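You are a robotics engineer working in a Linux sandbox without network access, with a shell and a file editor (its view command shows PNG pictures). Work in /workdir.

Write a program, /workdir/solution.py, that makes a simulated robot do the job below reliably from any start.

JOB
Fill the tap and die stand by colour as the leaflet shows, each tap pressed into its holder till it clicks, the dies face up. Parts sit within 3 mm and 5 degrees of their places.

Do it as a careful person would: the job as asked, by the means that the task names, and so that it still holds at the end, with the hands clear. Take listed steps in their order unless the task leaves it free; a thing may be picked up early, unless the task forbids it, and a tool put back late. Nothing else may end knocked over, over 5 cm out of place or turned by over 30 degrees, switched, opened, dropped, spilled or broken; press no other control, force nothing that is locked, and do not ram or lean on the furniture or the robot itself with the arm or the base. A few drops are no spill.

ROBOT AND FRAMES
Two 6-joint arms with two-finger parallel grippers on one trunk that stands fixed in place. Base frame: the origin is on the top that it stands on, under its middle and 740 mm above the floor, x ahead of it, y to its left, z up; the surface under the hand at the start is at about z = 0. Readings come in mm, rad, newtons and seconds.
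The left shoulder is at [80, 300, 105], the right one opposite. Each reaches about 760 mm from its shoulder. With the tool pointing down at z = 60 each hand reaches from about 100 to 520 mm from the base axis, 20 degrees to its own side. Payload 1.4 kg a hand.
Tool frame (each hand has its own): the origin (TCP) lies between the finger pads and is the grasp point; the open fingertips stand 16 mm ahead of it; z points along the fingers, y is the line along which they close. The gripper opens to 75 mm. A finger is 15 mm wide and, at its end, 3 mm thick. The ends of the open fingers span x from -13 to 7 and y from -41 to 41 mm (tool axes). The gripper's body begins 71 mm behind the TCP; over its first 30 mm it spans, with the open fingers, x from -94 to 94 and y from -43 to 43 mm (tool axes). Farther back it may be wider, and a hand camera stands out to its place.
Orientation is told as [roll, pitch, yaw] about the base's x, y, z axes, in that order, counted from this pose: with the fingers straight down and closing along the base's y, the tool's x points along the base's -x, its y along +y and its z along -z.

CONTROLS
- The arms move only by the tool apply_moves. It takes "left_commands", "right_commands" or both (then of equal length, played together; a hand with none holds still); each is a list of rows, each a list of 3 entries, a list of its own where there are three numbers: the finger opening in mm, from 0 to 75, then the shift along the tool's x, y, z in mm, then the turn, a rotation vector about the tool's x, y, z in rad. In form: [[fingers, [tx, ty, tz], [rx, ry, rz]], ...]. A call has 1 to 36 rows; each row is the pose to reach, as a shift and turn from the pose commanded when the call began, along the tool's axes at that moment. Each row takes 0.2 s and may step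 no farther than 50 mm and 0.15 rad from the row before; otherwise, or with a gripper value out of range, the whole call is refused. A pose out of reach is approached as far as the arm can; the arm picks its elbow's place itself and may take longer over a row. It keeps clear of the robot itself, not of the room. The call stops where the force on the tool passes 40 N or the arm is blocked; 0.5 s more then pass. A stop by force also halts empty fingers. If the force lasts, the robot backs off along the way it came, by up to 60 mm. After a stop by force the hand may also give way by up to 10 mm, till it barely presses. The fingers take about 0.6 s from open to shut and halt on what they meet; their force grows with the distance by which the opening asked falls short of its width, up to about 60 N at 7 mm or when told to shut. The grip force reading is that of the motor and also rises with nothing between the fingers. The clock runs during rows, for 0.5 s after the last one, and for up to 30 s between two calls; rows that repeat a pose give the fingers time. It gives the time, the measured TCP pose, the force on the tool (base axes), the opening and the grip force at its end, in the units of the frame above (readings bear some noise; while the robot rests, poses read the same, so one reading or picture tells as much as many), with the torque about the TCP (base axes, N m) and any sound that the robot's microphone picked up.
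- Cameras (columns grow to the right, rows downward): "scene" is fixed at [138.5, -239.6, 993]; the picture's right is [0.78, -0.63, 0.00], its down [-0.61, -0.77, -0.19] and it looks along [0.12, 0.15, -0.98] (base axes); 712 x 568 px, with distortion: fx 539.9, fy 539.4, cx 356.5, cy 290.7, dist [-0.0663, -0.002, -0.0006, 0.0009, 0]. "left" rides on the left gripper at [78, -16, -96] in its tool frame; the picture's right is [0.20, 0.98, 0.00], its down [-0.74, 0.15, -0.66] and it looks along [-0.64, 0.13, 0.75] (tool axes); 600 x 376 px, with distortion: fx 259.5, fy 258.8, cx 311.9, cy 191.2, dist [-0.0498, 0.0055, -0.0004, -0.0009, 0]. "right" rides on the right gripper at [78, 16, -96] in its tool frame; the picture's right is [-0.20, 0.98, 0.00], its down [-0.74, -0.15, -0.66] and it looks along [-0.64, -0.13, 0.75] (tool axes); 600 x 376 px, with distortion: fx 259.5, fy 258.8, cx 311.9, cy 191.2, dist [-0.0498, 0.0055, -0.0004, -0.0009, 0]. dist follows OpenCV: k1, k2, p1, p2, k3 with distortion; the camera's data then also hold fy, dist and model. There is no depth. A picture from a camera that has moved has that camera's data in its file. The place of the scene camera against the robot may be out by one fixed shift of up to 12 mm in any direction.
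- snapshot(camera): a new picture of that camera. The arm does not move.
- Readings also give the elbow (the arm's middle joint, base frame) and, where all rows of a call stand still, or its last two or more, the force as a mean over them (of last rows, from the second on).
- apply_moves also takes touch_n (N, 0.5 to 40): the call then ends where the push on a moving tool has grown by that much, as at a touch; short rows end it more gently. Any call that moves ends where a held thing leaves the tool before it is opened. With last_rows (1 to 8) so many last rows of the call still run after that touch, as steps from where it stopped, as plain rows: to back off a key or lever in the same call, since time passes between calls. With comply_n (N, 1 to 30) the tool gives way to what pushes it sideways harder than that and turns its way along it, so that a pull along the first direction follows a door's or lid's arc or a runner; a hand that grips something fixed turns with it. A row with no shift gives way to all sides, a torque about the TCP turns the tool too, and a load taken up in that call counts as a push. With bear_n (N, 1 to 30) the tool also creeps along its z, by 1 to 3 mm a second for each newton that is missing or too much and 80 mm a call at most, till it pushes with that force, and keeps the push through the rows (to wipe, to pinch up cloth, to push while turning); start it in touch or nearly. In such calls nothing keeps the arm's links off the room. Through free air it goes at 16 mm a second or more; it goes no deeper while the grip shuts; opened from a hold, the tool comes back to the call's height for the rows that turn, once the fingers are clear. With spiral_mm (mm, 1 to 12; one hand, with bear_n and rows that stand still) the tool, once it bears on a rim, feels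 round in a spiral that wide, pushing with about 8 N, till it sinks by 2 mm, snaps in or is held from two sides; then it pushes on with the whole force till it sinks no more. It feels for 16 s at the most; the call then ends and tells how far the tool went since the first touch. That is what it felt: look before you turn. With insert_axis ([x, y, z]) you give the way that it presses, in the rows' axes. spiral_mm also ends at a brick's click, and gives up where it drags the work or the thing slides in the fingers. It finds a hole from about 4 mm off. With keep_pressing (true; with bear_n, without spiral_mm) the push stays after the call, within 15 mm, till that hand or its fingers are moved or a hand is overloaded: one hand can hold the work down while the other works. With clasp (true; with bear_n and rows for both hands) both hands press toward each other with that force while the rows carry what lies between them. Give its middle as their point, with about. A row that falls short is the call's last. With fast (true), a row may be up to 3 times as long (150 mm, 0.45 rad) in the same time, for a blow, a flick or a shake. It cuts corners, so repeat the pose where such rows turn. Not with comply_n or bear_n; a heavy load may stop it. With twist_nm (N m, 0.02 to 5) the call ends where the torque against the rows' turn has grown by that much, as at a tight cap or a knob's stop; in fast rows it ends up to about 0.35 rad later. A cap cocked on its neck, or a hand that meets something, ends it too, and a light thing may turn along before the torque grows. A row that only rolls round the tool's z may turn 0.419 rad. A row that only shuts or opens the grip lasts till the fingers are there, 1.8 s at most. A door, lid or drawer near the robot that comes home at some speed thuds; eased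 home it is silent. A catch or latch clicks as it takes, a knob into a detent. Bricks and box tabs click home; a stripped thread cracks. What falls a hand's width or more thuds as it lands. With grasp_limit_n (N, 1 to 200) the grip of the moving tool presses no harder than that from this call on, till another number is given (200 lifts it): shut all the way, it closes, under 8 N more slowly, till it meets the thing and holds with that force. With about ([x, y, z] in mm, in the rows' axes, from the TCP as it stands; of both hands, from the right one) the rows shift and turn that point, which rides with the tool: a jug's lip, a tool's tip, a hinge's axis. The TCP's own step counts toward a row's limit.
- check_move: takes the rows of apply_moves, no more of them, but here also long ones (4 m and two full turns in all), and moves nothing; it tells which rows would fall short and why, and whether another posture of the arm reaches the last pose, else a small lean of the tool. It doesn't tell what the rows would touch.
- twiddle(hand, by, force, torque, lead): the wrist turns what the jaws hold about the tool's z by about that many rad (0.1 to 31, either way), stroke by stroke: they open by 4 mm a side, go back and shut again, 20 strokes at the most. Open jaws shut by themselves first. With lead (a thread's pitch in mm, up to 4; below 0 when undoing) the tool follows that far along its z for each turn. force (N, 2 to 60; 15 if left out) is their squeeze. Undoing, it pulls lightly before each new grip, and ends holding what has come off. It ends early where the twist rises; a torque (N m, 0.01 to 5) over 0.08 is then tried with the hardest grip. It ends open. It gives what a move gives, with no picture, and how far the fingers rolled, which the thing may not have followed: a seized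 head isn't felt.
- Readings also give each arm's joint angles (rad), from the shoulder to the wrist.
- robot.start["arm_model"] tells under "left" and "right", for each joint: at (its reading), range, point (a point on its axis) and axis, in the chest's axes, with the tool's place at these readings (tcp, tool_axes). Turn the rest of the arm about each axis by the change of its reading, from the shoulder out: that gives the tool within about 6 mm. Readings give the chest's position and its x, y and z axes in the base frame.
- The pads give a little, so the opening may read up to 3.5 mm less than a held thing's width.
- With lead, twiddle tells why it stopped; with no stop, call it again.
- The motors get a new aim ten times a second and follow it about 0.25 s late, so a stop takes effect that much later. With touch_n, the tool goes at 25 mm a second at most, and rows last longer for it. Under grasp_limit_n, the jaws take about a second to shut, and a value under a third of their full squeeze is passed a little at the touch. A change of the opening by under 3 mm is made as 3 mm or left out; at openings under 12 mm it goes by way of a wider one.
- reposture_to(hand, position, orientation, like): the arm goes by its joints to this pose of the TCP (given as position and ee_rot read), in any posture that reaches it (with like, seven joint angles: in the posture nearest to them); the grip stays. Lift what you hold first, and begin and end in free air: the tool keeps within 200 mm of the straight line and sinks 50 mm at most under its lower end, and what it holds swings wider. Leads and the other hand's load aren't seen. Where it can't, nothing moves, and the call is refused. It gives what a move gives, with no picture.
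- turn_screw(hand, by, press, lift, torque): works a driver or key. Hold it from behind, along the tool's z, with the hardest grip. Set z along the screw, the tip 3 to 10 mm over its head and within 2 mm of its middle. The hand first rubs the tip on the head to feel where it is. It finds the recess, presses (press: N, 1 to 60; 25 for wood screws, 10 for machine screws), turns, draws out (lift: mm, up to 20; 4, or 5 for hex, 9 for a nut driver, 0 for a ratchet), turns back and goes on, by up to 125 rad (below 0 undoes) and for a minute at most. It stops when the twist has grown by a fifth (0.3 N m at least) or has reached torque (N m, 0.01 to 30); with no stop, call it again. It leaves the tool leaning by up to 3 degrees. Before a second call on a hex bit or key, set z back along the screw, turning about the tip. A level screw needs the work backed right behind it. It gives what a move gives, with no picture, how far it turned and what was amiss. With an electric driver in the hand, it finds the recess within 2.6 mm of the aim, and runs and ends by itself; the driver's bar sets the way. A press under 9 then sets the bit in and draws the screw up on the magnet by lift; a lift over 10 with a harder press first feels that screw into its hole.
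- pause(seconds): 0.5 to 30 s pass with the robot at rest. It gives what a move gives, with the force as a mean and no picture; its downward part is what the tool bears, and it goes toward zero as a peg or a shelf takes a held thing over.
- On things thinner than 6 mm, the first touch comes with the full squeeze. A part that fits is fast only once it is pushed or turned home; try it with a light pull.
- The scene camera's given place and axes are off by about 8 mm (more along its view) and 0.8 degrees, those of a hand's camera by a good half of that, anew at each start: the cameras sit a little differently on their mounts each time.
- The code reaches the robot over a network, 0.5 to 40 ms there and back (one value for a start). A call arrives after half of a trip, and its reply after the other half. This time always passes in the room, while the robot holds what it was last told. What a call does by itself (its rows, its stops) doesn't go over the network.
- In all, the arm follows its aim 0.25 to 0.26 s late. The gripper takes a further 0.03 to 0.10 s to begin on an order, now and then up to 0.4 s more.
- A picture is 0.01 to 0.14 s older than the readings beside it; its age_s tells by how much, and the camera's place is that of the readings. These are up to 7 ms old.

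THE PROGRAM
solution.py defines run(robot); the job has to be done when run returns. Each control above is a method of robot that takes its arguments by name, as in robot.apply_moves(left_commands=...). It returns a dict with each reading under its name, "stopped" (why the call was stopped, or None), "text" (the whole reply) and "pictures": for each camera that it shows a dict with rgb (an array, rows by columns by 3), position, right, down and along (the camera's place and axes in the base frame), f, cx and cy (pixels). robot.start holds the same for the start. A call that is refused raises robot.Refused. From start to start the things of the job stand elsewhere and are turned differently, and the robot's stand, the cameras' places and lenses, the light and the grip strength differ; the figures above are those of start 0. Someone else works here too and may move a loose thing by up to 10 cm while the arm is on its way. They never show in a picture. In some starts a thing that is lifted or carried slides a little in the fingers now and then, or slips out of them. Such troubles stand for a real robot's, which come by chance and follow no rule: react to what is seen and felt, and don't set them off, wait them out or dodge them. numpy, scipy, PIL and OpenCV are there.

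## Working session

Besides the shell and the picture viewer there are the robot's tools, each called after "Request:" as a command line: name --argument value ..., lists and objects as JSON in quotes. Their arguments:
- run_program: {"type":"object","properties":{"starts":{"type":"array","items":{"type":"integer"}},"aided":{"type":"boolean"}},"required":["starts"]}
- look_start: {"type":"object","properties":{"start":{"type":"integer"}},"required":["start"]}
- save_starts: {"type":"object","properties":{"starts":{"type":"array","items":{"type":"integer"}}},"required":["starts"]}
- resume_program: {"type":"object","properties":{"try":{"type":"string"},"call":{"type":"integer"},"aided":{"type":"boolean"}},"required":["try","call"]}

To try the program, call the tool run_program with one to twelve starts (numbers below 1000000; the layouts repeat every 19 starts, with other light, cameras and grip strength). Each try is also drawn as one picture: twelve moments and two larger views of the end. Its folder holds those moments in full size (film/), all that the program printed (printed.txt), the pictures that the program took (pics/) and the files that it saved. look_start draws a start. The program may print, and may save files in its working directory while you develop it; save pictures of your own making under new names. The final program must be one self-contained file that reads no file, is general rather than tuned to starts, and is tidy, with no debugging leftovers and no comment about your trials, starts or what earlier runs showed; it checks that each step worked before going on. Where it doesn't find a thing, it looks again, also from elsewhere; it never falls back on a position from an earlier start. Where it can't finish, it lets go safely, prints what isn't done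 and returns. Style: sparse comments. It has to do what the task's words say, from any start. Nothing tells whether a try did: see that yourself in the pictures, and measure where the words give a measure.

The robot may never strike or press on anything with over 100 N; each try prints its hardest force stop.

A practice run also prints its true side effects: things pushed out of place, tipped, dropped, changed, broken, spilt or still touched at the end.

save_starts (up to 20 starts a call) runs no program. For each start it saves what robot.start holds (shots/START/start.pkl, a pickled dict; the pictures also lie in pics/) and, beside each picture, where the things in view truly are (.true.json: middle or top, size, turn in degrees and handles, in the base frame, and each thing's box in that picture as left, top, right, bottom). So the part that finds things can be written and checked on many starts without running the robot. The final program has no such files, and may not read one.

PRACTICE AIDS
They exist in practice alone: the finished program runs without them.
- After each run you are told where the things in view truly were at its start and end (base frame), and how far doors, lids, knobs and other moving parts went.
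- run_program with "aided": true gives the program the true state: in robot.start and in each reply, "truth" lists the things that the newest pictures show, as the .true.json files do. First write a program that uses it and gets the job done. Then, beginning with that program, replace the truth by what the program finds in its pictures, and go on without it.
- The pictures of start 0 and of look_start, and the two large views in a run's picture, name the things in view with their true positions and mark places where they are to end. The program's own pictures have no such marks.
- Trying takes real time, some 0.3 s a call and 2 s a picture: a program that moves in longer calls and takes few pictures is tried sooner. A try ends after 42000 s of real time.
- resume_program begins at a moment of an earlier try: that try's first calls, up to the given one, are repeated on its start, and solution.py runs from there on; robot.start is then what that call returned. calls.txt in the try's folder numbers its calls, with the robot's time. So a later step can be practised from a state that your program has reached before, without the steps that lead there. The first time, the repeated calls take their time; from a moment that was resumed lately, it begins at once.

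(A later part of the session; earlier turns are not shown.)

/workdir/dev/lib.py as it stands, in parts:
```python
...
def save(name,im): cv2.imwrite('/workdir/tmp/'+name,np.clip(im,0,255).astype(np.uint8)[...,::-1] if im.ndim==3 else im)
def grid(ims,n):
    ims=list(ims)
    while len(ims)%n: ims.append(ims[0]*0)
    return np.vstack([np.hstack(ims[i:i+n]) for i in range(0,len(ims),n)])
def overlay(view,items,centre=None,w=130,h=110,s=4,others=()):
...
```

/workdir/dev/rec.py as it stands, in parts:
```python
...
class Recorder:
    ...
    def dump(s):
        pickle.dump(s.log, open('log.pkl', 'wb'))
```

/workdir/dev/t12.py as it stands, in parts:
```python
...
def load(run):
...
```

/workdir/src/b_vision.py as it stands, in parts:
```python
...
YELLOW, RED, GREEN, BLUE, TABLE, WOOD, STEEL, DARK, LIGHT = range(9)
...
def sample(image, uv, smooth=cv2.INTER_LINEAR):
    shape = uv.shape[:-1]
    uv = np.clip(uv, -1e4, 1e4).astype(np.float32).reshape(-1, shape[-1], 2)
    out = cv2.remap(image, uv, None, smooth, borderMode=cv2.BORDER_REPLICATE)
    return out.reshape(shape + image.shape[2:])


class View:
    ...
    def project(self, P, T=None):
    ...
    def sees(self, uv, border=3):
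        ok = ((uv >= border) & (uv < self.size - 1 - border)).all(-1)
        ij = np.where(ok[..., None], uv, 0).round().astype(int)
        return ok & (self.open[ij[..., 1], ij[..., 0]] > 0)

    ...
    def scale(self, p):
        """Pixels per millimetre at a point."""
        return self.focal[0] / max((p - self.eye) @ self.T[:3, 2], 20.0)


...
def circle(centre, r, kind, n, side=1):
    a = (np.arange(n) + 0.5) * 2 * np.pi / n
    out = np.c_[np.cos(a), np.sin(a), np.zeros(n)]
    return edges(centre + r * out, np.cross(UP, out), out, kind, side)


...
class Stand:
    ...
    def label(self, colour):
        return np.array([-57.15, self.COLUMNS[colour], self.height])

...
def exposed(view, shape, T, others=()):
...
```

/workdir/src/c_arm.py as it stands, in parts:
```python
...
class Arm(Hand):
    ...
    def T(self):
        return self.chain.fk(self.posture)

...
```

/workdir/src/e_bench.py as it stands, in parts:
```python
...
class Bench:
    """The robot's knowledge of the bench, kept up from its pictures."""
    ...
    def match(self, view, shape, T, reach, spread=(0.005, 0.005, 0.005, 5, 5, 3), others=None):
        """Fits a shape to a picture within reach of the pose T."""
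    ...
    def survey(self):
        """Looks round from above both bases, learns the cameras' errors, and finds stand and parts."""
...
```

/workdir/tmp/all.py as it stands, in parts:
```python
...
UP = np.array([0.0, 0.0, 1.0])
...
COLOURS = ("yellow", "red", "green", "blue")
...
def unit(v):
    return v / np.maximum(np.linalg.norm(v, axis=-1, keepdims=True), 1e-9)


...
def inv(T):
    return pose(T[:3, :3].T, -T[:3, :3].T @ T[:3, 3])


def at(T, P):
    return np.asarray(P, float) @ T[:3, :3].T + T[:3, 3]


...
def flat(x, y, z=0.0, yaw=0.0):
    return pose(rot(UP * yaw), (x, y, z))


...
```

Request:
run_program --starts '[95,96,101,102,105,112]'

```text
start 95: the program ran to its end; ended at 56 s after 41 calls; force stops 0; side effects: none; picture: runs/009_start95/film.png
truly, at the start (base frame, mm): yellow tap holder middle [290.0, -361.0, 23.0], turned 132.0 degrees; yellow banded die middle [612.0, 63.0, 6.0], turned -15.0 degrees; red tap holder middle [514.0, -192.0, 23.0], turned -66.0 degrees; red banded die middle [226.0, 153.0, 7.0], turned -102.0 degrees; green tap holder middle [177.0, -210.0, 23.0], turned 175.0 degrees; green banded die middle [418.0, 154.0, 9.0], turned 21.0 degrees; blue tap holder middle [508.0, -326.0, 23.0], turned -82.0 degrees; blue banded die middle [186.0, 59.0, 11.0], turned -77.0 degrees; yellow ringed tap middle [393.0, 54.0, 49.0], turned -82.0 degrees; red ringed tap middle [264.0, 36.0, 54.0], turned -82.0 degrees; green ringed tap middle [457.0, 63.0, 61.0], turned -82.0 degrees; blue ringed tap middle [329.0, 45.0, 64.0], turned -82.0 degrees; knurled nut middle [357.0, 388.0, 86.0], turned -90.0 degrees; scrap tray middle [357.0, 261.0, 15.0], turned -90.0 degrees; chaser middle [333.0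, 409.0, 45.0], turned -135.0 degrees; pipe guide middle [357.0, 433.0, 77.0], turned -90.0 degrees
truly, at the end (base frame, mm): yellow tap holder middle [290.0, -361.0, 23.0], turned 132.0 degrees; yellow banded die middle [612.0, 63.0, 6.0], turned -15.0 degrees; red tap holder middle [514.0, -192.0, 23.0], turned -66.0 degrees; red banded die middle [226.0, 153.0, 7.0], turned -102.0 degrees; green tap holder middle [177.0, -210.0, 23.0], turned 175.0 degrees; green banded die middle [418.0, 154.0, 9.0], turned 21.0 degrees; blue tap holder middle [508.0, -326.0, 23.0], turned -82.0 degrees; blue banded die middle [186.0, 59.0, 11.0], turned -77.0 degrees; yellow ringed tap middle [393.0, 54.0, 49.0], turned -82.0 degrees; red ringed tap middle [264.0, 36.0, 54.0], turned -82.0 degrees; green ringed tap middle [457.0, 63.0, 61.0], turned -82.0 degrees; blue ringed tap middle [329.0, 45.0, 64.0], turned -82.0 degrees; knurled nut middle [357.0, 388.0, 86.0], turned -90.0 degrees; scrap tray middle [357.0, 261.0, 15.0], turned -90.0 degrees; chaser middle [333.0, 409.0, 45.0], turned -135.0 degrees; pipe guide middle [357.0, 433.0, 77.0], turned -90.0 degrees

start 96: the program ran to its end; ended at 54 s after 41 calls; force stops 0; side effects: none; picture: runs/009_start96/film.png
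truly, at the start (base frame, mm): yellow tap holder middle [257.0, -346.0, 23.0], turned -69.0 degrees; yellow banded die middle [472.0, 208.0, 6.0], turned 40.0 degrees; red tap holder middle [416.0, -304.0, 23.0], turned 95.0 degrees; red banded die middle [298.0, 153.0, 7.0], turned -95.0 degrees; green tap holder middle [148.0, -312.0, 23.0], turned 107.0 degrees; green banded die middle [403.0, 138.0, 9.0], turned -86.0 degrees; blue tap holder middle [331.0, -356.0, 23.0], turned 104.0 degrees; blue banded die middle [31.0, 103.0, 11.0], turned 172.0 degrees; yellow ringed tap middle [310.0, 60.0, 49.0], turned -94.0 degrees; red ringed tap middle [180.0, 69.0, 54.0], turned -94.0 degrees; green ringed tap middle [374.0, 56.0, 61.0], turned -94.0 degrees; blue ringed tap middle [245.0, 64.0, 64.0], turned -94.0 degrees; knurled nut middle [307.0, 388.0, 86.0], turned -90.0 degrees; scrap tray middle [307.0, 261.0, 15.0], turned -90.0 degrees; pipe guide middle [307.0, 433.0, 77.0], turned -90.0 degrees; die head cover middle [307.0, 433.0, 71.0], turned -90.0 degrees
truly, at the end (base frame, mm): yellow tap holder middle [257.0, -346.0, 23.0], turned -69.0 degrees; yellow banded die middle [472.0, 208.0, 6.0], turned 40.0 degrees; red tap holder middle [416.0, -304.0, 23.0], turned 95.0 degrees; red banded die middle [298.0, 153.0, 7.0], turned -95.0 degrees; green tap holder middle [148.0, -312.0, 23.0], turned 107.0 degrees; green banded die middle [403.0, 138.0, 9.0], turned -86.0 degrees; blue tap holder middle [331.0, -356.0, 23.0], turned 104.0 degrees; blue banded die middle [31.0, 103.0, 11.0], turned 172.0 degrees; yellow ringed tap middle [310.0, 60.0, 49.0], turned -94.0 degrees; red ringed tap middle [180.0, 69.0, 54.0], turned -94.0 degrees;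 green ringed tap middle [374.0, 56.0, 61.0], turned -94.0 degrees; blue ringed tap middle [245.0, 64.0, 64.0], turned -94.0 degrees; knurled nut middle [307.0, 388.0, 86.0], turned -90.0 degrees; scrap tray middle [307.0, 261.0, 15.0], turned -90.0 degrees; chaser middle [283.0, 409.0, 45.0], turned -135.0 degrees; pipe guide middle [307.0, 433.0, 77.0], turned -90.0 degrees

start 101: the program ran to its end; ended at 55 s after 41 calls; force stops 0; side effects: none; picture: runs/009_start101/film.png
truly, at the start (base frame, mm): yellow tap holder middle [270.0, -623.0, 23.0], turned -120.0 degrees; yellow banded die middle [563.0, -126.0, 6.0], turned 24.0 degrees; red tap holder middle [454.0, -359.0, 23.0], turned 103.0 degrees; red banded die middle [320.0, -103.0, 7.0], turned -70.0 degrees; green tap holder middle [135.0, -540.0, 23.0], turned 107.0 degrees; green banded die middle [430.0, -126.0, 9.0], turned -165.0 degrees; blue tap holder middle [453.0, -603.0, 23.0], turned 71.0 degrees; blue banded die middle [173.0, -167.0, 11.0], turned 148.0 degrees; yellow ringed tap middle [402.0, -194.0, 49.0], turned -90.0 degrees; red ringed tap middle [272.0, -194.0, 54.0], turned -90.0 degrees; green ringed tap middle [467.0, -194.0, 61.0], turned -90.0 degrees; blue ringed tap middle [337.0, -194.0, 64.0], turned -90.0 degrees; knurled nut middle [357.0, 228.0, 86.0], turned -90.0 degrees; chaser middle [381.0, 207.0, 45.0], turned 45.0 degrees; pipe guide middle [357.0, 183.0, 77.0], turned -90.0 degrees; die head cover middle [357.0, 183.0, 71.0], turned -90.0 degrees
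truly, at the end (base frame, mm): yellow tap holder middle [270.0, -623.0, 23.0], turned -120.0 degrees; yellow banded die middle [563.0, -126.0, 6.0], turned 24.0 degrees; red tap holder middle [454.0, -359.0, 23.0], turned 103.0 degrees; red banded die middle [320.0, -103.0, 7.0], turned -70.0 degrees; green tap holder middle [135.0, -540.0, 23.0], turned 107.0 degrees; green banded die middle [430.0, -126.0, 9.0], turned -165.0 degrees; blue tap holder middle [453.0, -603.0, 23.0], turned 71.0 degrees; blue banded die middle [173.0, -167.0, 11.0], turned 148.0 degrees; yellow ringed tap middle [402.0, -194.0, 49.0], turned -90.0 degrees; red ringed tap middle [272.0, -194.0, 54.0], turned -90.0 degrees; green ringed tap middle [467.0, -194.0, 61.0], turned -90.0 degrees; blue ringed tap middle [337.0, -194.0, 64.0], turned -90.0 degrees; knurled nut middle [357.0, 228.0, 86.0], turned -90.0 degrees; pipe guide middle [357.0, 183.0, 77.0], turned -90.0 degrees; die head cover middle [357.0, 183.0, 71.0], turned -90.0 degrees; knurled nut middle [357.0, 138.0, 86.0], turned -90.0 degrees

start 102: the program ran to its end; ended at 54 s after 41 calls; force stops 0; side effects: none; picture: runs/009_start102/film.png
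truly, at the start (base frame, mm): yellow tap holder middle [323.0, -386.0, 23.0], turned -74.0 degrees; yellow banded die middle [341.0, 188.0, 6.0], turned -76.0 degrees; red tap holder middle [399.0, -154.0, 23.0], turned 154.0 degrees; red banded die middle [267.0, 127.0, 7.0], turned 98.0 degrees; green tap holder middle [183.0, -362.0, 23.0], turned 143.0 degrees; green banded die middle [447.0, 117.0, 9.0], turned -125.0 degrees; blue tap holder middle [372.0, -238.0, 23.0], turned -161.0 degrees; blue banded die middle [8.0, 100.0, 11.0], turned 53.0 degrees; yellow ringed tap middle [302.0, 56.0, 49.0], turned -90.0 degrees; red ringed tap middle [172.0, 56.0, 54.0], turned -90.0 degrees; green ringed tap middle [367.0, 56.0, 61.0], turned -90.0 degrees; blue ringed tap middle [237.0, 56.0, 64.0], turned -90.0 degrees; knurled nut middle [257.0, 388.0, 86.0], turned -90.0 degrees; chaser middle [281.0, 409.0, 45.0], turned -45.0 degrees; scrap tray middle [257.0, 261.0, 15.0], turned -90.0 degrees; die head leaflet middle [566.0, 378.0, 133.0], turned -90.0 degrees
truly, at the end (base frame, mm): yellow tap holder middle [323.0, -386.0, 23.0], turned -74.0 degrees; yellow banded die middle [341.0, 188.0, 6.0], turned -76.0 degrees; red tap holder middle [399.0, -154.0, 23.0], turned 154.0 degrees; red banded die middle [267.0, 127.0, 7.0], turned 98.0 degrees; green tap holder middle [183.0, -362.0, 23.0], turned 143.0 degrees; green banded die middle [447.0, 117.0, 9.0], turned -125.0 degrees; blue tap holder middle [372.0, -238.0, 23.0], turned -161.0 degrees; blue banded die middle [8.0, 100.0, 11.0], turned 53.0 degrees; yellow ringed tap middle [302.0, 56.0, 49.0], turned -90.0 degrees; green ringed tap middle [367.0, 56.0, 61.0], turned -90.0 degrees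; blue ringed tap middle [237.0, 56.0, 64.0], turned -90.0 degrees; knurled nut middle [257.0, 388.0, 86.0], turned -90.0 degrees; scrap tray middle [257.0, 261.0, 15.0], turned -90.0 degrees; pipe guide middle [257.0, 433.0, 77.0], turned -90.0 degrees; chaser middle [233.0, 409.0, 45.0], turned -135.0 degrees; chaser middle [281.0, 409.0, 45.0], turned -45.0 degrees

start 105: the program ran to its end; ended at 55 s after 41 calls; force stops 0; side effects: none; picture: runs/009_start105/film.png
truly, at the start (base frame, mm): yellow tap holder middle [328.0, -430.0, 23.0], turned -158.0 degrees; yellow banded die middle [526.0, -21.0, 6.0], turned 164.0 degrees; red tap holder middle [585.0, -405.0, 23.0], turned -6.0 degrees; red banded die middle [299.0, 68.0, 7.0], turned -9.0 degrees; green tap holder middle [154.0, -330.0, 23.0], turned 20.0 degrees; green banded die middle [412.0, 89.0, 9.0], turned -102.0 degrees; blue tap holder middle [446.0, -428.0, 23.0], turned -121.0 degrees; blue banded die middle [211.0, 96.0, 11.0], turned 150.0 degrees; yellow ringed tap middle [402.0, 6.0, 49.0], turned -90.0 degrees; red ringed tap middle [272.0, 6.0, 54.0], turned -90.0 degrees; green ringed tap middle [467.0, 6.0, 61.0], turned -90.0 degrees; blue ringed tap middle [337.0, 6.0, 64.0], turned -90.0 degrees; knurled nut middle [357.0, 338.0, 86.0], turned -90.0 degrees; pipe guide middle [357.0, 383.0, 77.0], turned -90.0 degrees; die head cover middle [357.0, 383.0, 71.0], turned -90.0 degrees; chaser middle [381.0, 407.0, 45.0], turned 45.0 degrees
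truly, at the end (base frame, mm): yellow tap holder middle [328.0, -430.0, 23.0], turned -158.0 degrees; yellow banded die middle [526.0, -21.0, 6.0], turned 164.0 degrees; red tap holder middle [585.0, -405.0, 23.0], turned -6.0 degrees; red banded die middle [299.0, 68.0, 7.0], turned -9.0 degrees; green tap holder middle [154.0, -330.0, 23.0], turned 20.0 degrees; green banded die middle [412.0, 89.0, 9.0], turned -102.0 degrees; blue tap holder middle [446.0, -428.0, 23.0], turned -121.0 degrees; blue banded die middle [211.0, 96.0, 11.0], turned 150.0 degrees; yellow ringed tap middle [402.0, 6.0, 49.0], turned -90.0 degrees; red ringed tap middle [272.0, 6.0, 54.0], turned -90.0 degrees; green ringed tap middle [467.0, 6.0, 61.0], turned -90.0 degrees; blue ringed tap middle [337.0, 6.0, 64.0], turned -90.0 degrees; knurled nut middle [357.0, 338.0, 86.0], turned -90.0 degrees; chaser middle [333.0, 359.0, 45.0], turned -135.0 degrees; pipe guide middle [357.0, 383.0, 77.0], turned -90.0 degrees; die head cover middle [357.0, 383.0, 71.0], turned -90.0 degrees

start 112: the program ran to its end; ended at 55 s after 41 calls; force stops 0; side effects: none; picture: runs/009_start112/film.png
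truly, at the start (base frame, mm): yellow tap holder middle [344.0, -419.0, 23.0], turned -1.0 degrees; yellow banded die middle [663.0, 6.0, 6.0], turned -27.0 degrees; red tap holder middle [493.0, -341.0, 23.0], turned 150.0 degrees; red banded die middle [346.0, 85.0, 7.0], turned -70.0 degrees; green tap holder middle [207.0, -247.0, 23.0], turned 82.0 degrees; green banded die middle [540.0, 35.0, 9.0], turned -71.0 degrees; blue tap holder middle [486.0, -436.0, 23.0], turned 61.0 degrees; blue banded die middle [154.0, 183.0, 11.0], turned 77.0 degrees; yellow ringed tap middle [321.0, 1.0, 49.0], turned -83.0 degrees; red ringed tap middle [192.0, -16.0, 54.0], turned -83.0 degrees; green ringed tap middle [385.0, 9.0, 61.0], turned -83.0 degrees; blue ringed tap middle [256.0, -8.0, 64.0], turned -83.0 degrees; knurled nut middle [357.0, 338.0, 86.0], turned -90.0 degrees; pipe guide middle [357.0, 383.0, 77.0], turned -90.0 degrees; die head cover middle [357.0, 383.0, 71.0], turned -90.0 degrees; chaser middle [381.0, 407.0, 45.0], turned 45.0 degrees
truly, at the end (base frame, mm): yellow tap holder middle [344.0, -419.0, 23.0], turned -1.0 degrees; yellow banded die middle [663.0, 6.0, 6.0], turned -27.0 degrees; red tap holder middle [493.0, -341.0, 23.0], turned 150.0 degrees; red banded die middle [346.0, 85.0, 7.0], turned -70.0 degrees; green tap holder middle [207.0, -247.0, 23.0], turned 82.0 degrees; green banded die middle [540.0, 35.0, 9.0], turned -71.0 degrees; blue tap holder middle [486.0, -436.0, 23.0], turned 61.0 degrees; blue banded die middle [154.0, 183.0, 11.0], turned 77.0 degrees; yellow ringed tap middle [321.0, 1.0, 49.0], turned -83.0 degrees; red ringed tap middle [192.0, -16.0, 54.0], turned -83.0 degrees; green ringed tap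 middle [385.0, 9.0, 61.0], turned -83.0 degrees; blue ringed tap middle [256.0, -8.0, 64.0], turned -83.0 degrees; knurled nut middle [357.0, 338.0, 86.0], turned -90.0 degrees; chaser middle [333.0, 359.0, 45.0], turned -135.0 degrees; pipe guide middle [357.0, 383.0, 77.0], turned -90.0 degrees; die head cover middle [357.0, 383.0, 71.0], turned -90.0 degrees
```

```bash
cd /workdir/dev && cat >> lib.py <<'E'
class Replay:
    class Refused(Exception): pass
    def __init__(s,run):
        s.log=pickle.load(open(glob.glob(f'/workdir/runs/{run}/log.pkl')[0],'rb')); s.start=s.log[0][2]; s.i=0
    def __getattr__(s,name):
        def call(**kw):
            s.i+=1; assert s.log[s.i][0]==name,(s.i,name,s.log[s.i][0]); return s.log[s.i][2]
        return call
TRUTH=pickle.load(open('/workdir/tmp/truth.pkl','rb'))
def tname(shape):
    c,k=shape.name.split(); return c+{'die':' banded die','holder':' tap holder','tap':' ringed tap'}[k]
def topmap(b):
    im=np.repeat(np.clip(255-b.ground.top*1.5,0,255)[...,None],3,2).astype(np.uint8).copy()
    im=cv2.resize(im,None,fx=2,fy=2,interpolation=cv2.INTER_NEAREST)
    for s,t in b.things.items():
        p=((t.T[:2,3]-b.ground.grid[0,0])/2.5).astype(int); cv2.circle(im,(int(p[1]),int(p[0])),int(s.radius/2.5),[(220,200,0),(255,0,0),(0,170,0),(0,0,255)][s.colour],1)
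    return im[::-1,::-1]
E
cat > t16.py <<'E'
from lib import *
def one(n):
    t=time.time(); b=Bench(Replay(f'009_start{n}')); logs={}
    d=b.discover
    def disc_(v,s,*a): r=d(v,s,*a); logs[s]=b.log; return r
    b.discover=disc_
    ok=b.survey(); out=f'{n} {ok} {time.time()-t:.0f}s stand {b.stand.T[:2,3]} yaw {np.degrees(np.arctan2(b.stand.T[1,0],b.stand.T[0,0])):.1f} first {[int(bool(v.first)) for v in b.views]}\n'
    out+=' '.join(f"{s.name[0]}{s.name.split()[1][0]}"+(str((b.things[s].T[:2,3]-TRUTH[n%19][tname(s)]['centre'][:2]).round(0).astype(int).tolist()) if s in b.things else '--')+'/'.join(str(m) for m,_ in sorted(logs[s],key=lambda l:-l[0])[:2]) for s in b.shapes)
    out+=f"\n  sightings {[sum(s.source is a for s in b.sightings) for a in b.arms+[b.scene]]} err {np.percentile([s.error for s in b.sightings],[50,90,100])}"
    for a in b.arms: out+=f"\n  {a.x[:6]*1e3} {a.x[13:]*[1e3,1e3,1e3,1,1,1]}"
    return out,topmap(b)
if __name__=='__main__':
    import multiprocessing as mp
    R=mp.Pool(2).map(one,[int(a) for a in sys.argv[1:]] or [95,96,101,102,105,112])
    for o,_ in R: print(o)
    save('a.png',grid([r[1] for r in R],3))
E
export OMP_NUM_THREADS=1 OPENBLAS_NUM_THREADS=1; python3 t16.py
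```

```text
95 True 43s stand [ 362.89 -152.98] yaw -0.2 first [0, 0, 1, 0, 0, 1, 0, 1, 1, 0, 1, 0, 0, 1, 1, 1, 1, 0, 0, 0, 1, 0, 1]
yd[-1, -2]1.64 rd---0.59 gd[1, -1]4.22 bd[0, 0]2.95 yh[-1, -2]2.43 rh[-1, -2]0.78/-0.64 gh[-1, -2]2.27 bh[-2, -1]3.14 yt[-1, -1]3.69/-0.37 rt[-1, 0]3.32/-0.43 gt[0, -1]2.61/-0.63 bt[0, -1]3.72/-0.02
  sightings [57, 51, 36] err [1.43 3.36 6.53]
  [ -8.95 -11.06   2.35  -3.75 -15.68 -14.25] [-7.95  6.19  5.6  -2.19 -4.38  2.29]
  [19.54 -7.33 -5.12 -3.68 25.91 42.86] [ 6.24  3.84  5.12  1.57 -0.2  -0.4 ]
96 True 42s stand [ 318.55 -154.27] yaw -0.8 first [0, 0, 1, 0, 0, 1, 0, 0, 0, 0, 1, 0, 1, 1, 1, 0, 1, 0, 1, 0, 0, 0, 0]
yd[8, -5]1.7 rd---0.78 gd[8, -4]3.65 bd[9, 2]2.59 yh[2, -2]3.26/-0.52 rh[3, -4]2.28/-0.09 gh[3, 0]2.75 bh[2, -3]3.82 yt[6, -2]2.6/-0.12 rt[7, 0]2.78/-0.28 gt[7, -3]1.67/-0.34 bt[8, -1]3.88/-0.17
  sightings [42, 52, 40] err [1.23 3.19 6.4 ]
  [ -8.3  -16.93   1.95 -19.23   3.56  54.75] [ 5.82  0.41 -0.27 -0.5   2.88 -1.35]
  [ 22.72  -4.49  -4.06 -50.78   7.5   10.93] [-4.26  1.32 -0.85  2.6   2.93 -8.33]
101 True 43s stand [ 366.81 -403.04] yaw -0.4 first [1, 0, 0, 1, 0, 1, 0, 0, 0, 0, 0, 0, 0, 0, 0, 0, 0, 0, 0, 0, 1, 0, 0]
yd---0.14/-0.18 rd[5, 0]0.35/-0.62 gd[4, -1]1.18/0.69 bd[4, 1]2.71/-1.69 yh[4, 0]0.8/-1.69 rh[3, -2]1.04/-0.81 gh[2, -3]1.58/-0.19 bh[2, -4]2.3/1.39 yt[217, -158]0.26/-0.28 rt[4, 2]0.47/-0.35 gt[2, -2]0.52/-0.6 bt[4, -1]0.45/-0.16
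  sightings [40, 20, 5] err [1.4  3.32 4.61]
  [ -4.78  -2.33 -16.81  -4.16 -19.94   2.74] [ 1.26  4.05 -1.51 -6.37 -5.24 10.34]
  [ 19.88 -15.42  14.72 -65.52 -19.23  33.63] [-0.91  8.17 -4.58 -0.09 -1.71  5.52]
102 True 47s stand [ 255.64 -151.27] yaw -0.2 first [0, 0, 0, 0, 0, 1, 0, 0, 0, 0, 1, 1, 0, 0, 1, 0, 1, 0, 1, 0, 0, 0, 0]
yd[-7, 0]2.07 rd---0.2 gd[-8, 0]4.17 bd[-9, 1]2.22 yh[-10, 0]3.11/-0.73 rh[-9, 0]3.44/-1.23 gh[-9, 1]2.22 bh[-9, 1]5.0 yt[-8, 0]3.09/0.29 rt---0.03/-0.39 gt[-8, 0]2.28/-0.66 bt[-7, 0]2.83/0.11
  sightings [53, 50, 21] err [ 1.41  3.14 21.08]
  [-10.09 -10.97   5.9   26.   -36.93 -33.16] [ 2.68  0.72 10.25 -2.53 -5.97 -4.48]
  [ 22.04   0.56  -4.    17.22  13.87 -23.13] [ 8.03 -7.03  6.06  2.99  0.05  4.06]
105 True 45s stand [ 354.75 -204.97] yaw -0.1 first [0, 0, 1, 0, 0, 1, 0, 0, 1, 0, 0, 0, 0, 1, 0, 1, 1, 0, 1, 0, 1, 0, 0]
yd[-9, -2]1.12 rd[-9, -3]0.21/-0.43 gd[-8, -3]3.29 bd[-9, -2]4.15 yh[-10, -3]2.58 rh[-12, -2]0.42/-0.18 gh[-10, -3]1.86 bh[-9, -3]2.4 yt[-10, -3]2.04/0.91 rt[-9, -2]2.55/-0.06 gt[-9, -3]1.4/-0.53 bt[-9, -3]3.08/-0.46
  sightings [54, 42, 20] err [1.28 2.7  4.32]
  [  6.04 -17.72  10.42  27.29  22.11 -21.42] [ 2.04  0.41  1.92 -0.23  0.48  3.63]
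  [ 18.87   1.37  -7.59  35.97  -0.17 -15.11] [ 4.24  1.98  2.61 -0.17  7.27 -0.55]
112 True 42s stand [ 357.4  -200.77] yaw 0.4 first [0, 0, 0, 1, 0, 1, 0, 0, 1, 0, 1, 0, 0, 1, 0, 1, 0, 0, 1, 0, 1, 0, 0]
yd---0.25/-0.67 rd--0.0/-1.39 gd[-9, 3]1.15/-0.95 bd[-10, 0]0.75/-1.16 yh[-5, 1]3.0/-1.66 rh[-6, 1]0.43/-1.06 gh[-6, -1]1.32 bh[-5, 2]2.19 yt[-9, 0]2.61/0.46 rt[-8, -1]1.77/-0.08 gt[-8, 1]1.74/-0.02 bt[-8, 0]2.27/-0.2
  sightings [55, 35, 5] err [1.32 3.15 5.66]
  [  6.5  -13.76   1.86  17.83 -13.24 -47.57] [-5.21  2.19  3.21 -0.14  0.86  3.02]
  [13.73  1.73 -6.72 41.54  0.58  5.66] [ 5.19 -5.77  1.42  4.21 -1.86  9.93]
```

View /workdir/tmp/a.png

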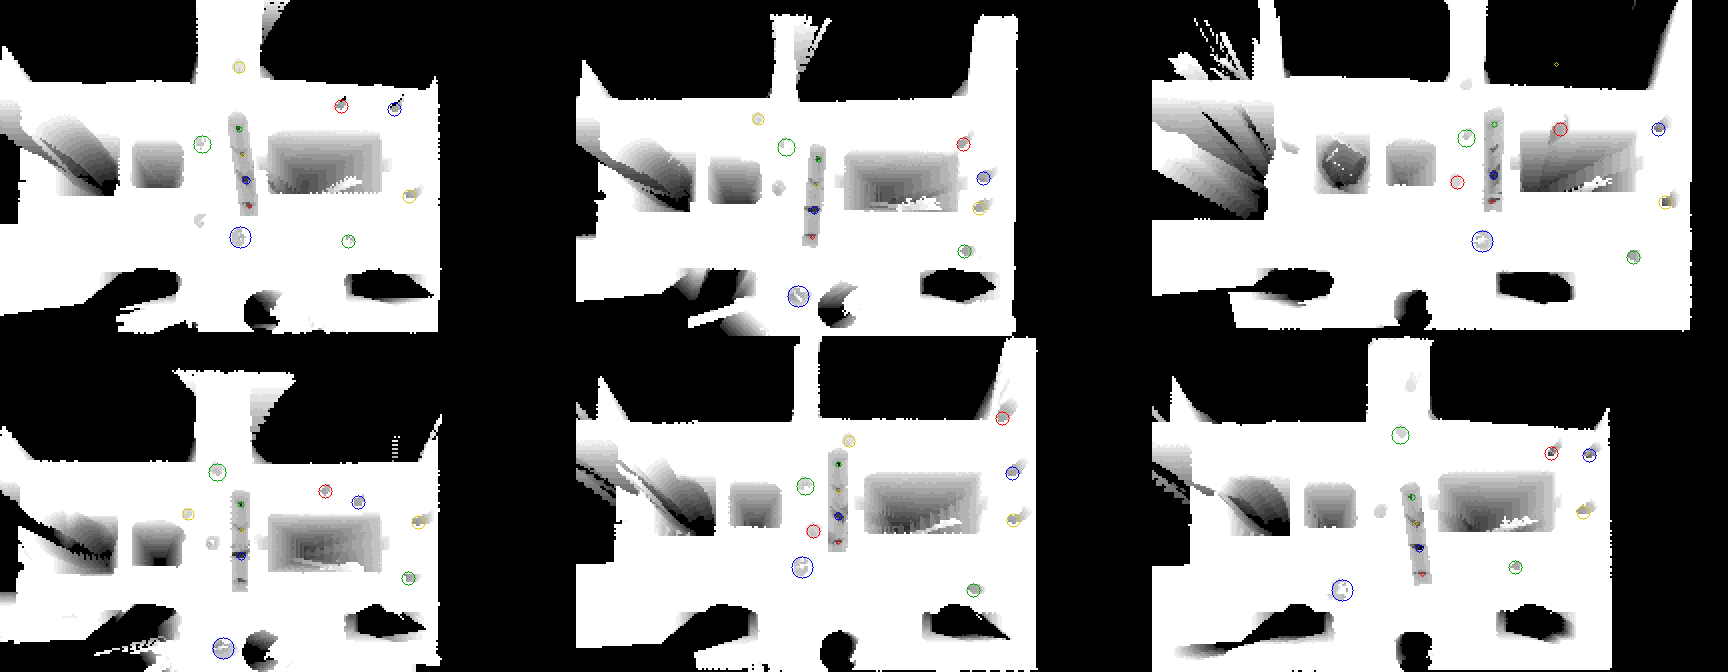

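```bash
cd /workdir/dev && cat > t17.py <<'E'
from lib import *
def one(n):
    b=Bench(Replay(f'009_start{n}')); b.survey(); b.robot=None
    for a in b.arms: a.robot=None
    pickle.dump(b,open(f'/workdir/tmp/b{n}.pkl','wb'))
if __name__=='__main__':
    import multiprocessing as mp
    mp.Pool(2).map(one,[95,96,101,102,105,112])
E
export OMP_NUM_THREADS=1 OPENBLAS_NUM_THREADS=1; python3 t17.py; cat > t18.py <<'E'
from lib import *
ims=[]
for n in [95,96,101,102,105,112]:
    b=pickle.load(open(f'/workdir/tmp/b{n}.pkl','rb'))
    off=np.median([b.things[s].T[:2,3]-TRUTH[n%19][tname(s)]['centre'][:2] for s in b.things],0)
    for s in (b.shapes[1],b.shapes[5]):
        T=flat(*(TRUTH[n%19][tname(s)]['centre'][:2]+off))
        for grp in ([v for v in b.views if v.gap is not None],[v for v in b.views if v.gap is None]):
            vs=sorted([v for v in grp if exposed(v,s,T)[1]>.9],key=lambda v:-v.scale(T[:3,3])*((T[:3,3]-v.eye)@v.T[:3,2]>50))
            if not vs: ims.append(np.zeros((200,400,3))); continue
            v=vs[0]; f=b.match(v,s,T,8); im=overlay(v,[(s,f.T)],T[:3,3]+UP*s.height/2,w=66,h=66,s=3)
            rgb=v.rgb; v.rgb=np.dstack([v.maps[RED],v.maps[TABLE],v.maps[STEEL]])*255; im2=overlay(v,[],T[:3,3]+UP*s.height/2,w=66,h=66,s=3); v.rgb=rgb
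            im=cv2.resize(np.hstack([im,im2]),(400,200)); cv2.putText(im,'%.2f %.2f'%(f.support,f.tint),(5,15),0,.5,(255,255,255)); ims.append(im)
save('a.png',grid(ims,4))
E
python3 t18.py
```

```text
(no output)
```

View /workdir/tmp/a.png

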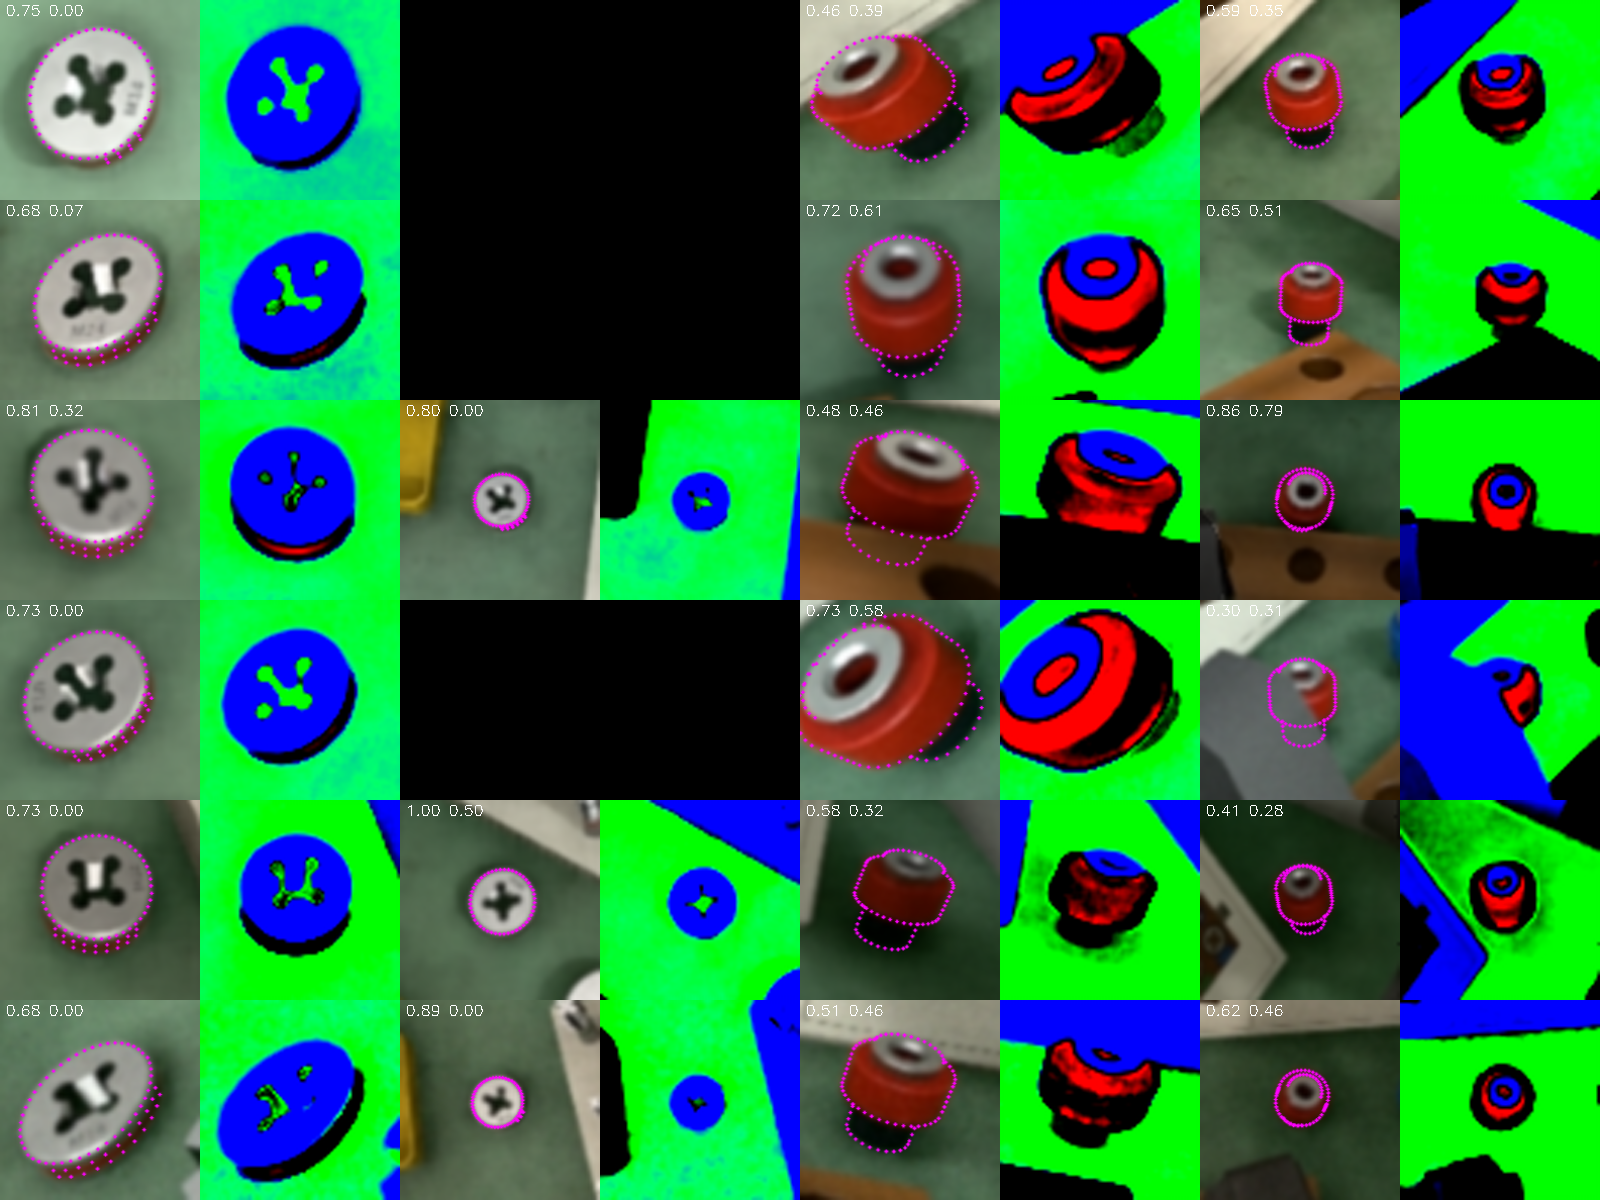

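```bash
cd /workdir/dev && cat > t19.py <<'E'
from lib import *
import collections
D=collections.defaultdict(list); rng=np.random.default_rng(0)
for n in [95,96,101,102,105,112]:
    b=pickle.load(open(f'/workdir/tmp/b{n}.pkl','rb')); wb=[]
    free=b.ground.grid[ndimage.grey_dilation(b.ground.top,9)==0]; free=free[(free[:,0]>120)&(free[:,0]<420)&(abs(free[:,1])<400)]
    for v in b.views:
        log=np.log(v.rgb+8); u,w=log[...,0]-log[...,1],log[...,1]-log[...,2]; val=v.rgb.max(2)
        m=(abs(u)<.16)&(abs(w)<.22)&(val>80)&(val<245)&(w-u<.3)
        cu,cw=(np.median(u[m]),np.median(w[m])) if m.sum()>1000 else (0,0); wb.append((cu,cw))
        im=np.dstack([u-cu,w-cw,val]).astype(np.float32)
        def put(k,P):
            uv=v.project(P); ok=v.sees(uv)&((P-v.eye)@v.T[:3,2]>.6*np.linalg.norm(P-v.eye,axis=1))
            if ok.any(): D[k].append(sample(im,uv[ok][None])[0])
        put('table',np.c_[free[rng.integers(len(free),size=60)],np.zeros(60)])
        put('wood',at(b.stand.T,[(18,y,26) for y in range(-120,120,15)]))
        for s,t in b.things.items():
            if v.scale(t.T[:3,3])<.7: continue
            f=b.match(v,s,t.T,5)
            if f.support<.45: continue
            e=at(inv(f.T),v.eye); z={Die:s.height/2,Holder:30,Tap:52}[type(s)]; r=s.shank if isinstance(s,Tap) else s.radius
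            c=circle(UP*z,r,0,16); put(s.name,at(f.T,c[(unit(e-c[:,:3])*c[:,6:9]).sum(1)>.35,:3]))
            if isinstance(s,Die): put('steel',at(f.T,circle(UP*s.height,.82*r,0,8)[:,:3]))
            if isinstance(s,Tap): put('rack',at(f.T,[(25,0,23),(-25,0,23)]))
        if v.first:
            for c in range(4): put(COLOURS[c]+' label',at(v.first.T,b.stand.shape.label(c)+np.array([(0,19.5,0),(0,-19.5,0)])))
        ye=b.ground.grid[...,1][(b.ground.top==0)&(abs(b.ground.grid[...,0]-300)<50)].min()
        if v.source is b.arms[0]: put('wall',np.array([(x,ye-12,z) for x in range(150,400,30) for z in (15,40,80,130)]))
    print(n,np.median(wb,0),np.std(wb,0))
for k in sorted(D):
    A=np.vstack(D[k]); print('%-14s'%k,'%5d'%len(A),'rg',np.percentile(A[:,0],[5,25,50,75,95]),'gb',np.percentile(A[:,1],[5,25,50,75,95]),'v',np.percentile(A[:,2],[5,50,95]).round())
E
python3 t19.py
```

```text
95 [-0.01  0.09] [0.03 0.01]
96 [0.02 0.07] [0.02 0.02]
101 [0.01 0.06] [0.01 0.01]
102 [-0.05  0.06] [0.04 0.03]
105 [-0.    0.09] [0.02 0.01]
112 [-0.02  0.09] [0.02 0.01]
blue die         113 rg [-0.94 -0.82 -0.66 -0.54 -0.43] gb [-0.41 -0.31 -0.22 -0.15 -0.08] v [ 40.  76. 113.]
blue holder      107 rg [-1.64 -1.52 -1.45 -1.35 -1.12] gb [-0.72 -0.69 -0.68 -0.66 -0.6 ] v [ 63. 109. 155.]
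blue label        63 rg [-0.79 -0.26  0.31  0.35  0.38] gb [-0.65 -0.31  0.37  0.62  0.78] v [ 71. 108. 196.]
blue tap         337 rg [-1.02 -0.84 -0.71 -0.52 -0.31] gb [-0.64 -0.6  -0.56 -0.5  -0.33] v [ 67. 112. 148.]
green die        215 rg [-1.18 -0.96 -0.85 -0.71 -0.54] gb [0.36 0.49 0.56 0.66 0.82] v [42. 71. 93.]
green holder      17 rg [-1.8  -1.77 -1.71 -1.48 -1.38] gb [0.8  0.85 0.94 1.03 1.14] v [ 57.  75. 100.]
green label       73 rg [-0.95 -0.18  0.31  0.35  0.38] gb [0.13 0.43 0.53 0.65 0.76] v [ 79. 107. 184.]
green tap        215 rg [-1.22 -1.02 -0.87 -0.73 -0.52] gb [0.42 0.56 0.64 0.75 0.97] v [ 63.  88. 115.]
rack             402 rg [-0.05  0.    0.01  0.02  0.03] gb [-0.01  0.    0.01  0.03  0.05] v [135. 185. 242.]
red die           98 rg [0.02 0.3  0.48 0.56 0.73] gb [0.03 0.26 0.36 0.44 0.58] v [ 48.  80. 121.]
red holder       100 rg [1.05 1.28 1.37 1.41 1.51] gb [0.6  0.84 0.91 0.99 1.08] v [ 68. 119. 159.]
red label         84 rg [0.25 0.35 0.39 0.71 1.27] gb [0.02 0.31 0.48 0.61 0.77] v [ 78. 114. 207.]
red tap          253 rg [0.44 0.72 0.92 1.11 1.24] gb [0.14 0.23 0.35 0.48 0.66] v [ 77. 123. 166.]
steel            923 rg [-0.05 -0.02 -0.01 -0.    0.01] gb [-0.06 -0.04 -0.03 -0.02  0.01] v [117. 147. 198.]
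table           3555 rg [-0.35 -0.26 -0.23 -0.21 -0.07] gb [0.05 0.12 0.15 0.18 0.29] v [ 70. 125. 168.]
wall             527 rg [-0.02 -0.01 -0.01 -0.    0.01] gb [-0.02 -0.01 -0.    0.01  0.03] v [103. 131. 170.]
wood            1348 rg [0.29 0.34 0.36 0.38 0.4 ] gb [0.32 0.46 0.53 0.63 0.75] v [ 79. 109. 146.]
yellow die       101 rg [-0.05  0.01  0.04  0.06  0.09] gb [0.04 0.55 0.72 0.89 1.03] v [ 62. 100. 151.]
yellow holder    117 rg [0.13 0.15 0.16 0.17 0.19] gb [1.85 2.13 2.25 2.37 2.47] v [ 84. 108. 155.]
yellow label      77 rg [0.1  0.17 0.29 0.36 0.39] gb [0.21 0.57 0.85 1.24 1.57] v [ 64. 107. 248.]
yellow tap       262 rg [0.05 0.11 0.13 0.15 0.16] gb [0.53 0.75 1.01 1.21 1.46] v [100. 142. 198.]
```

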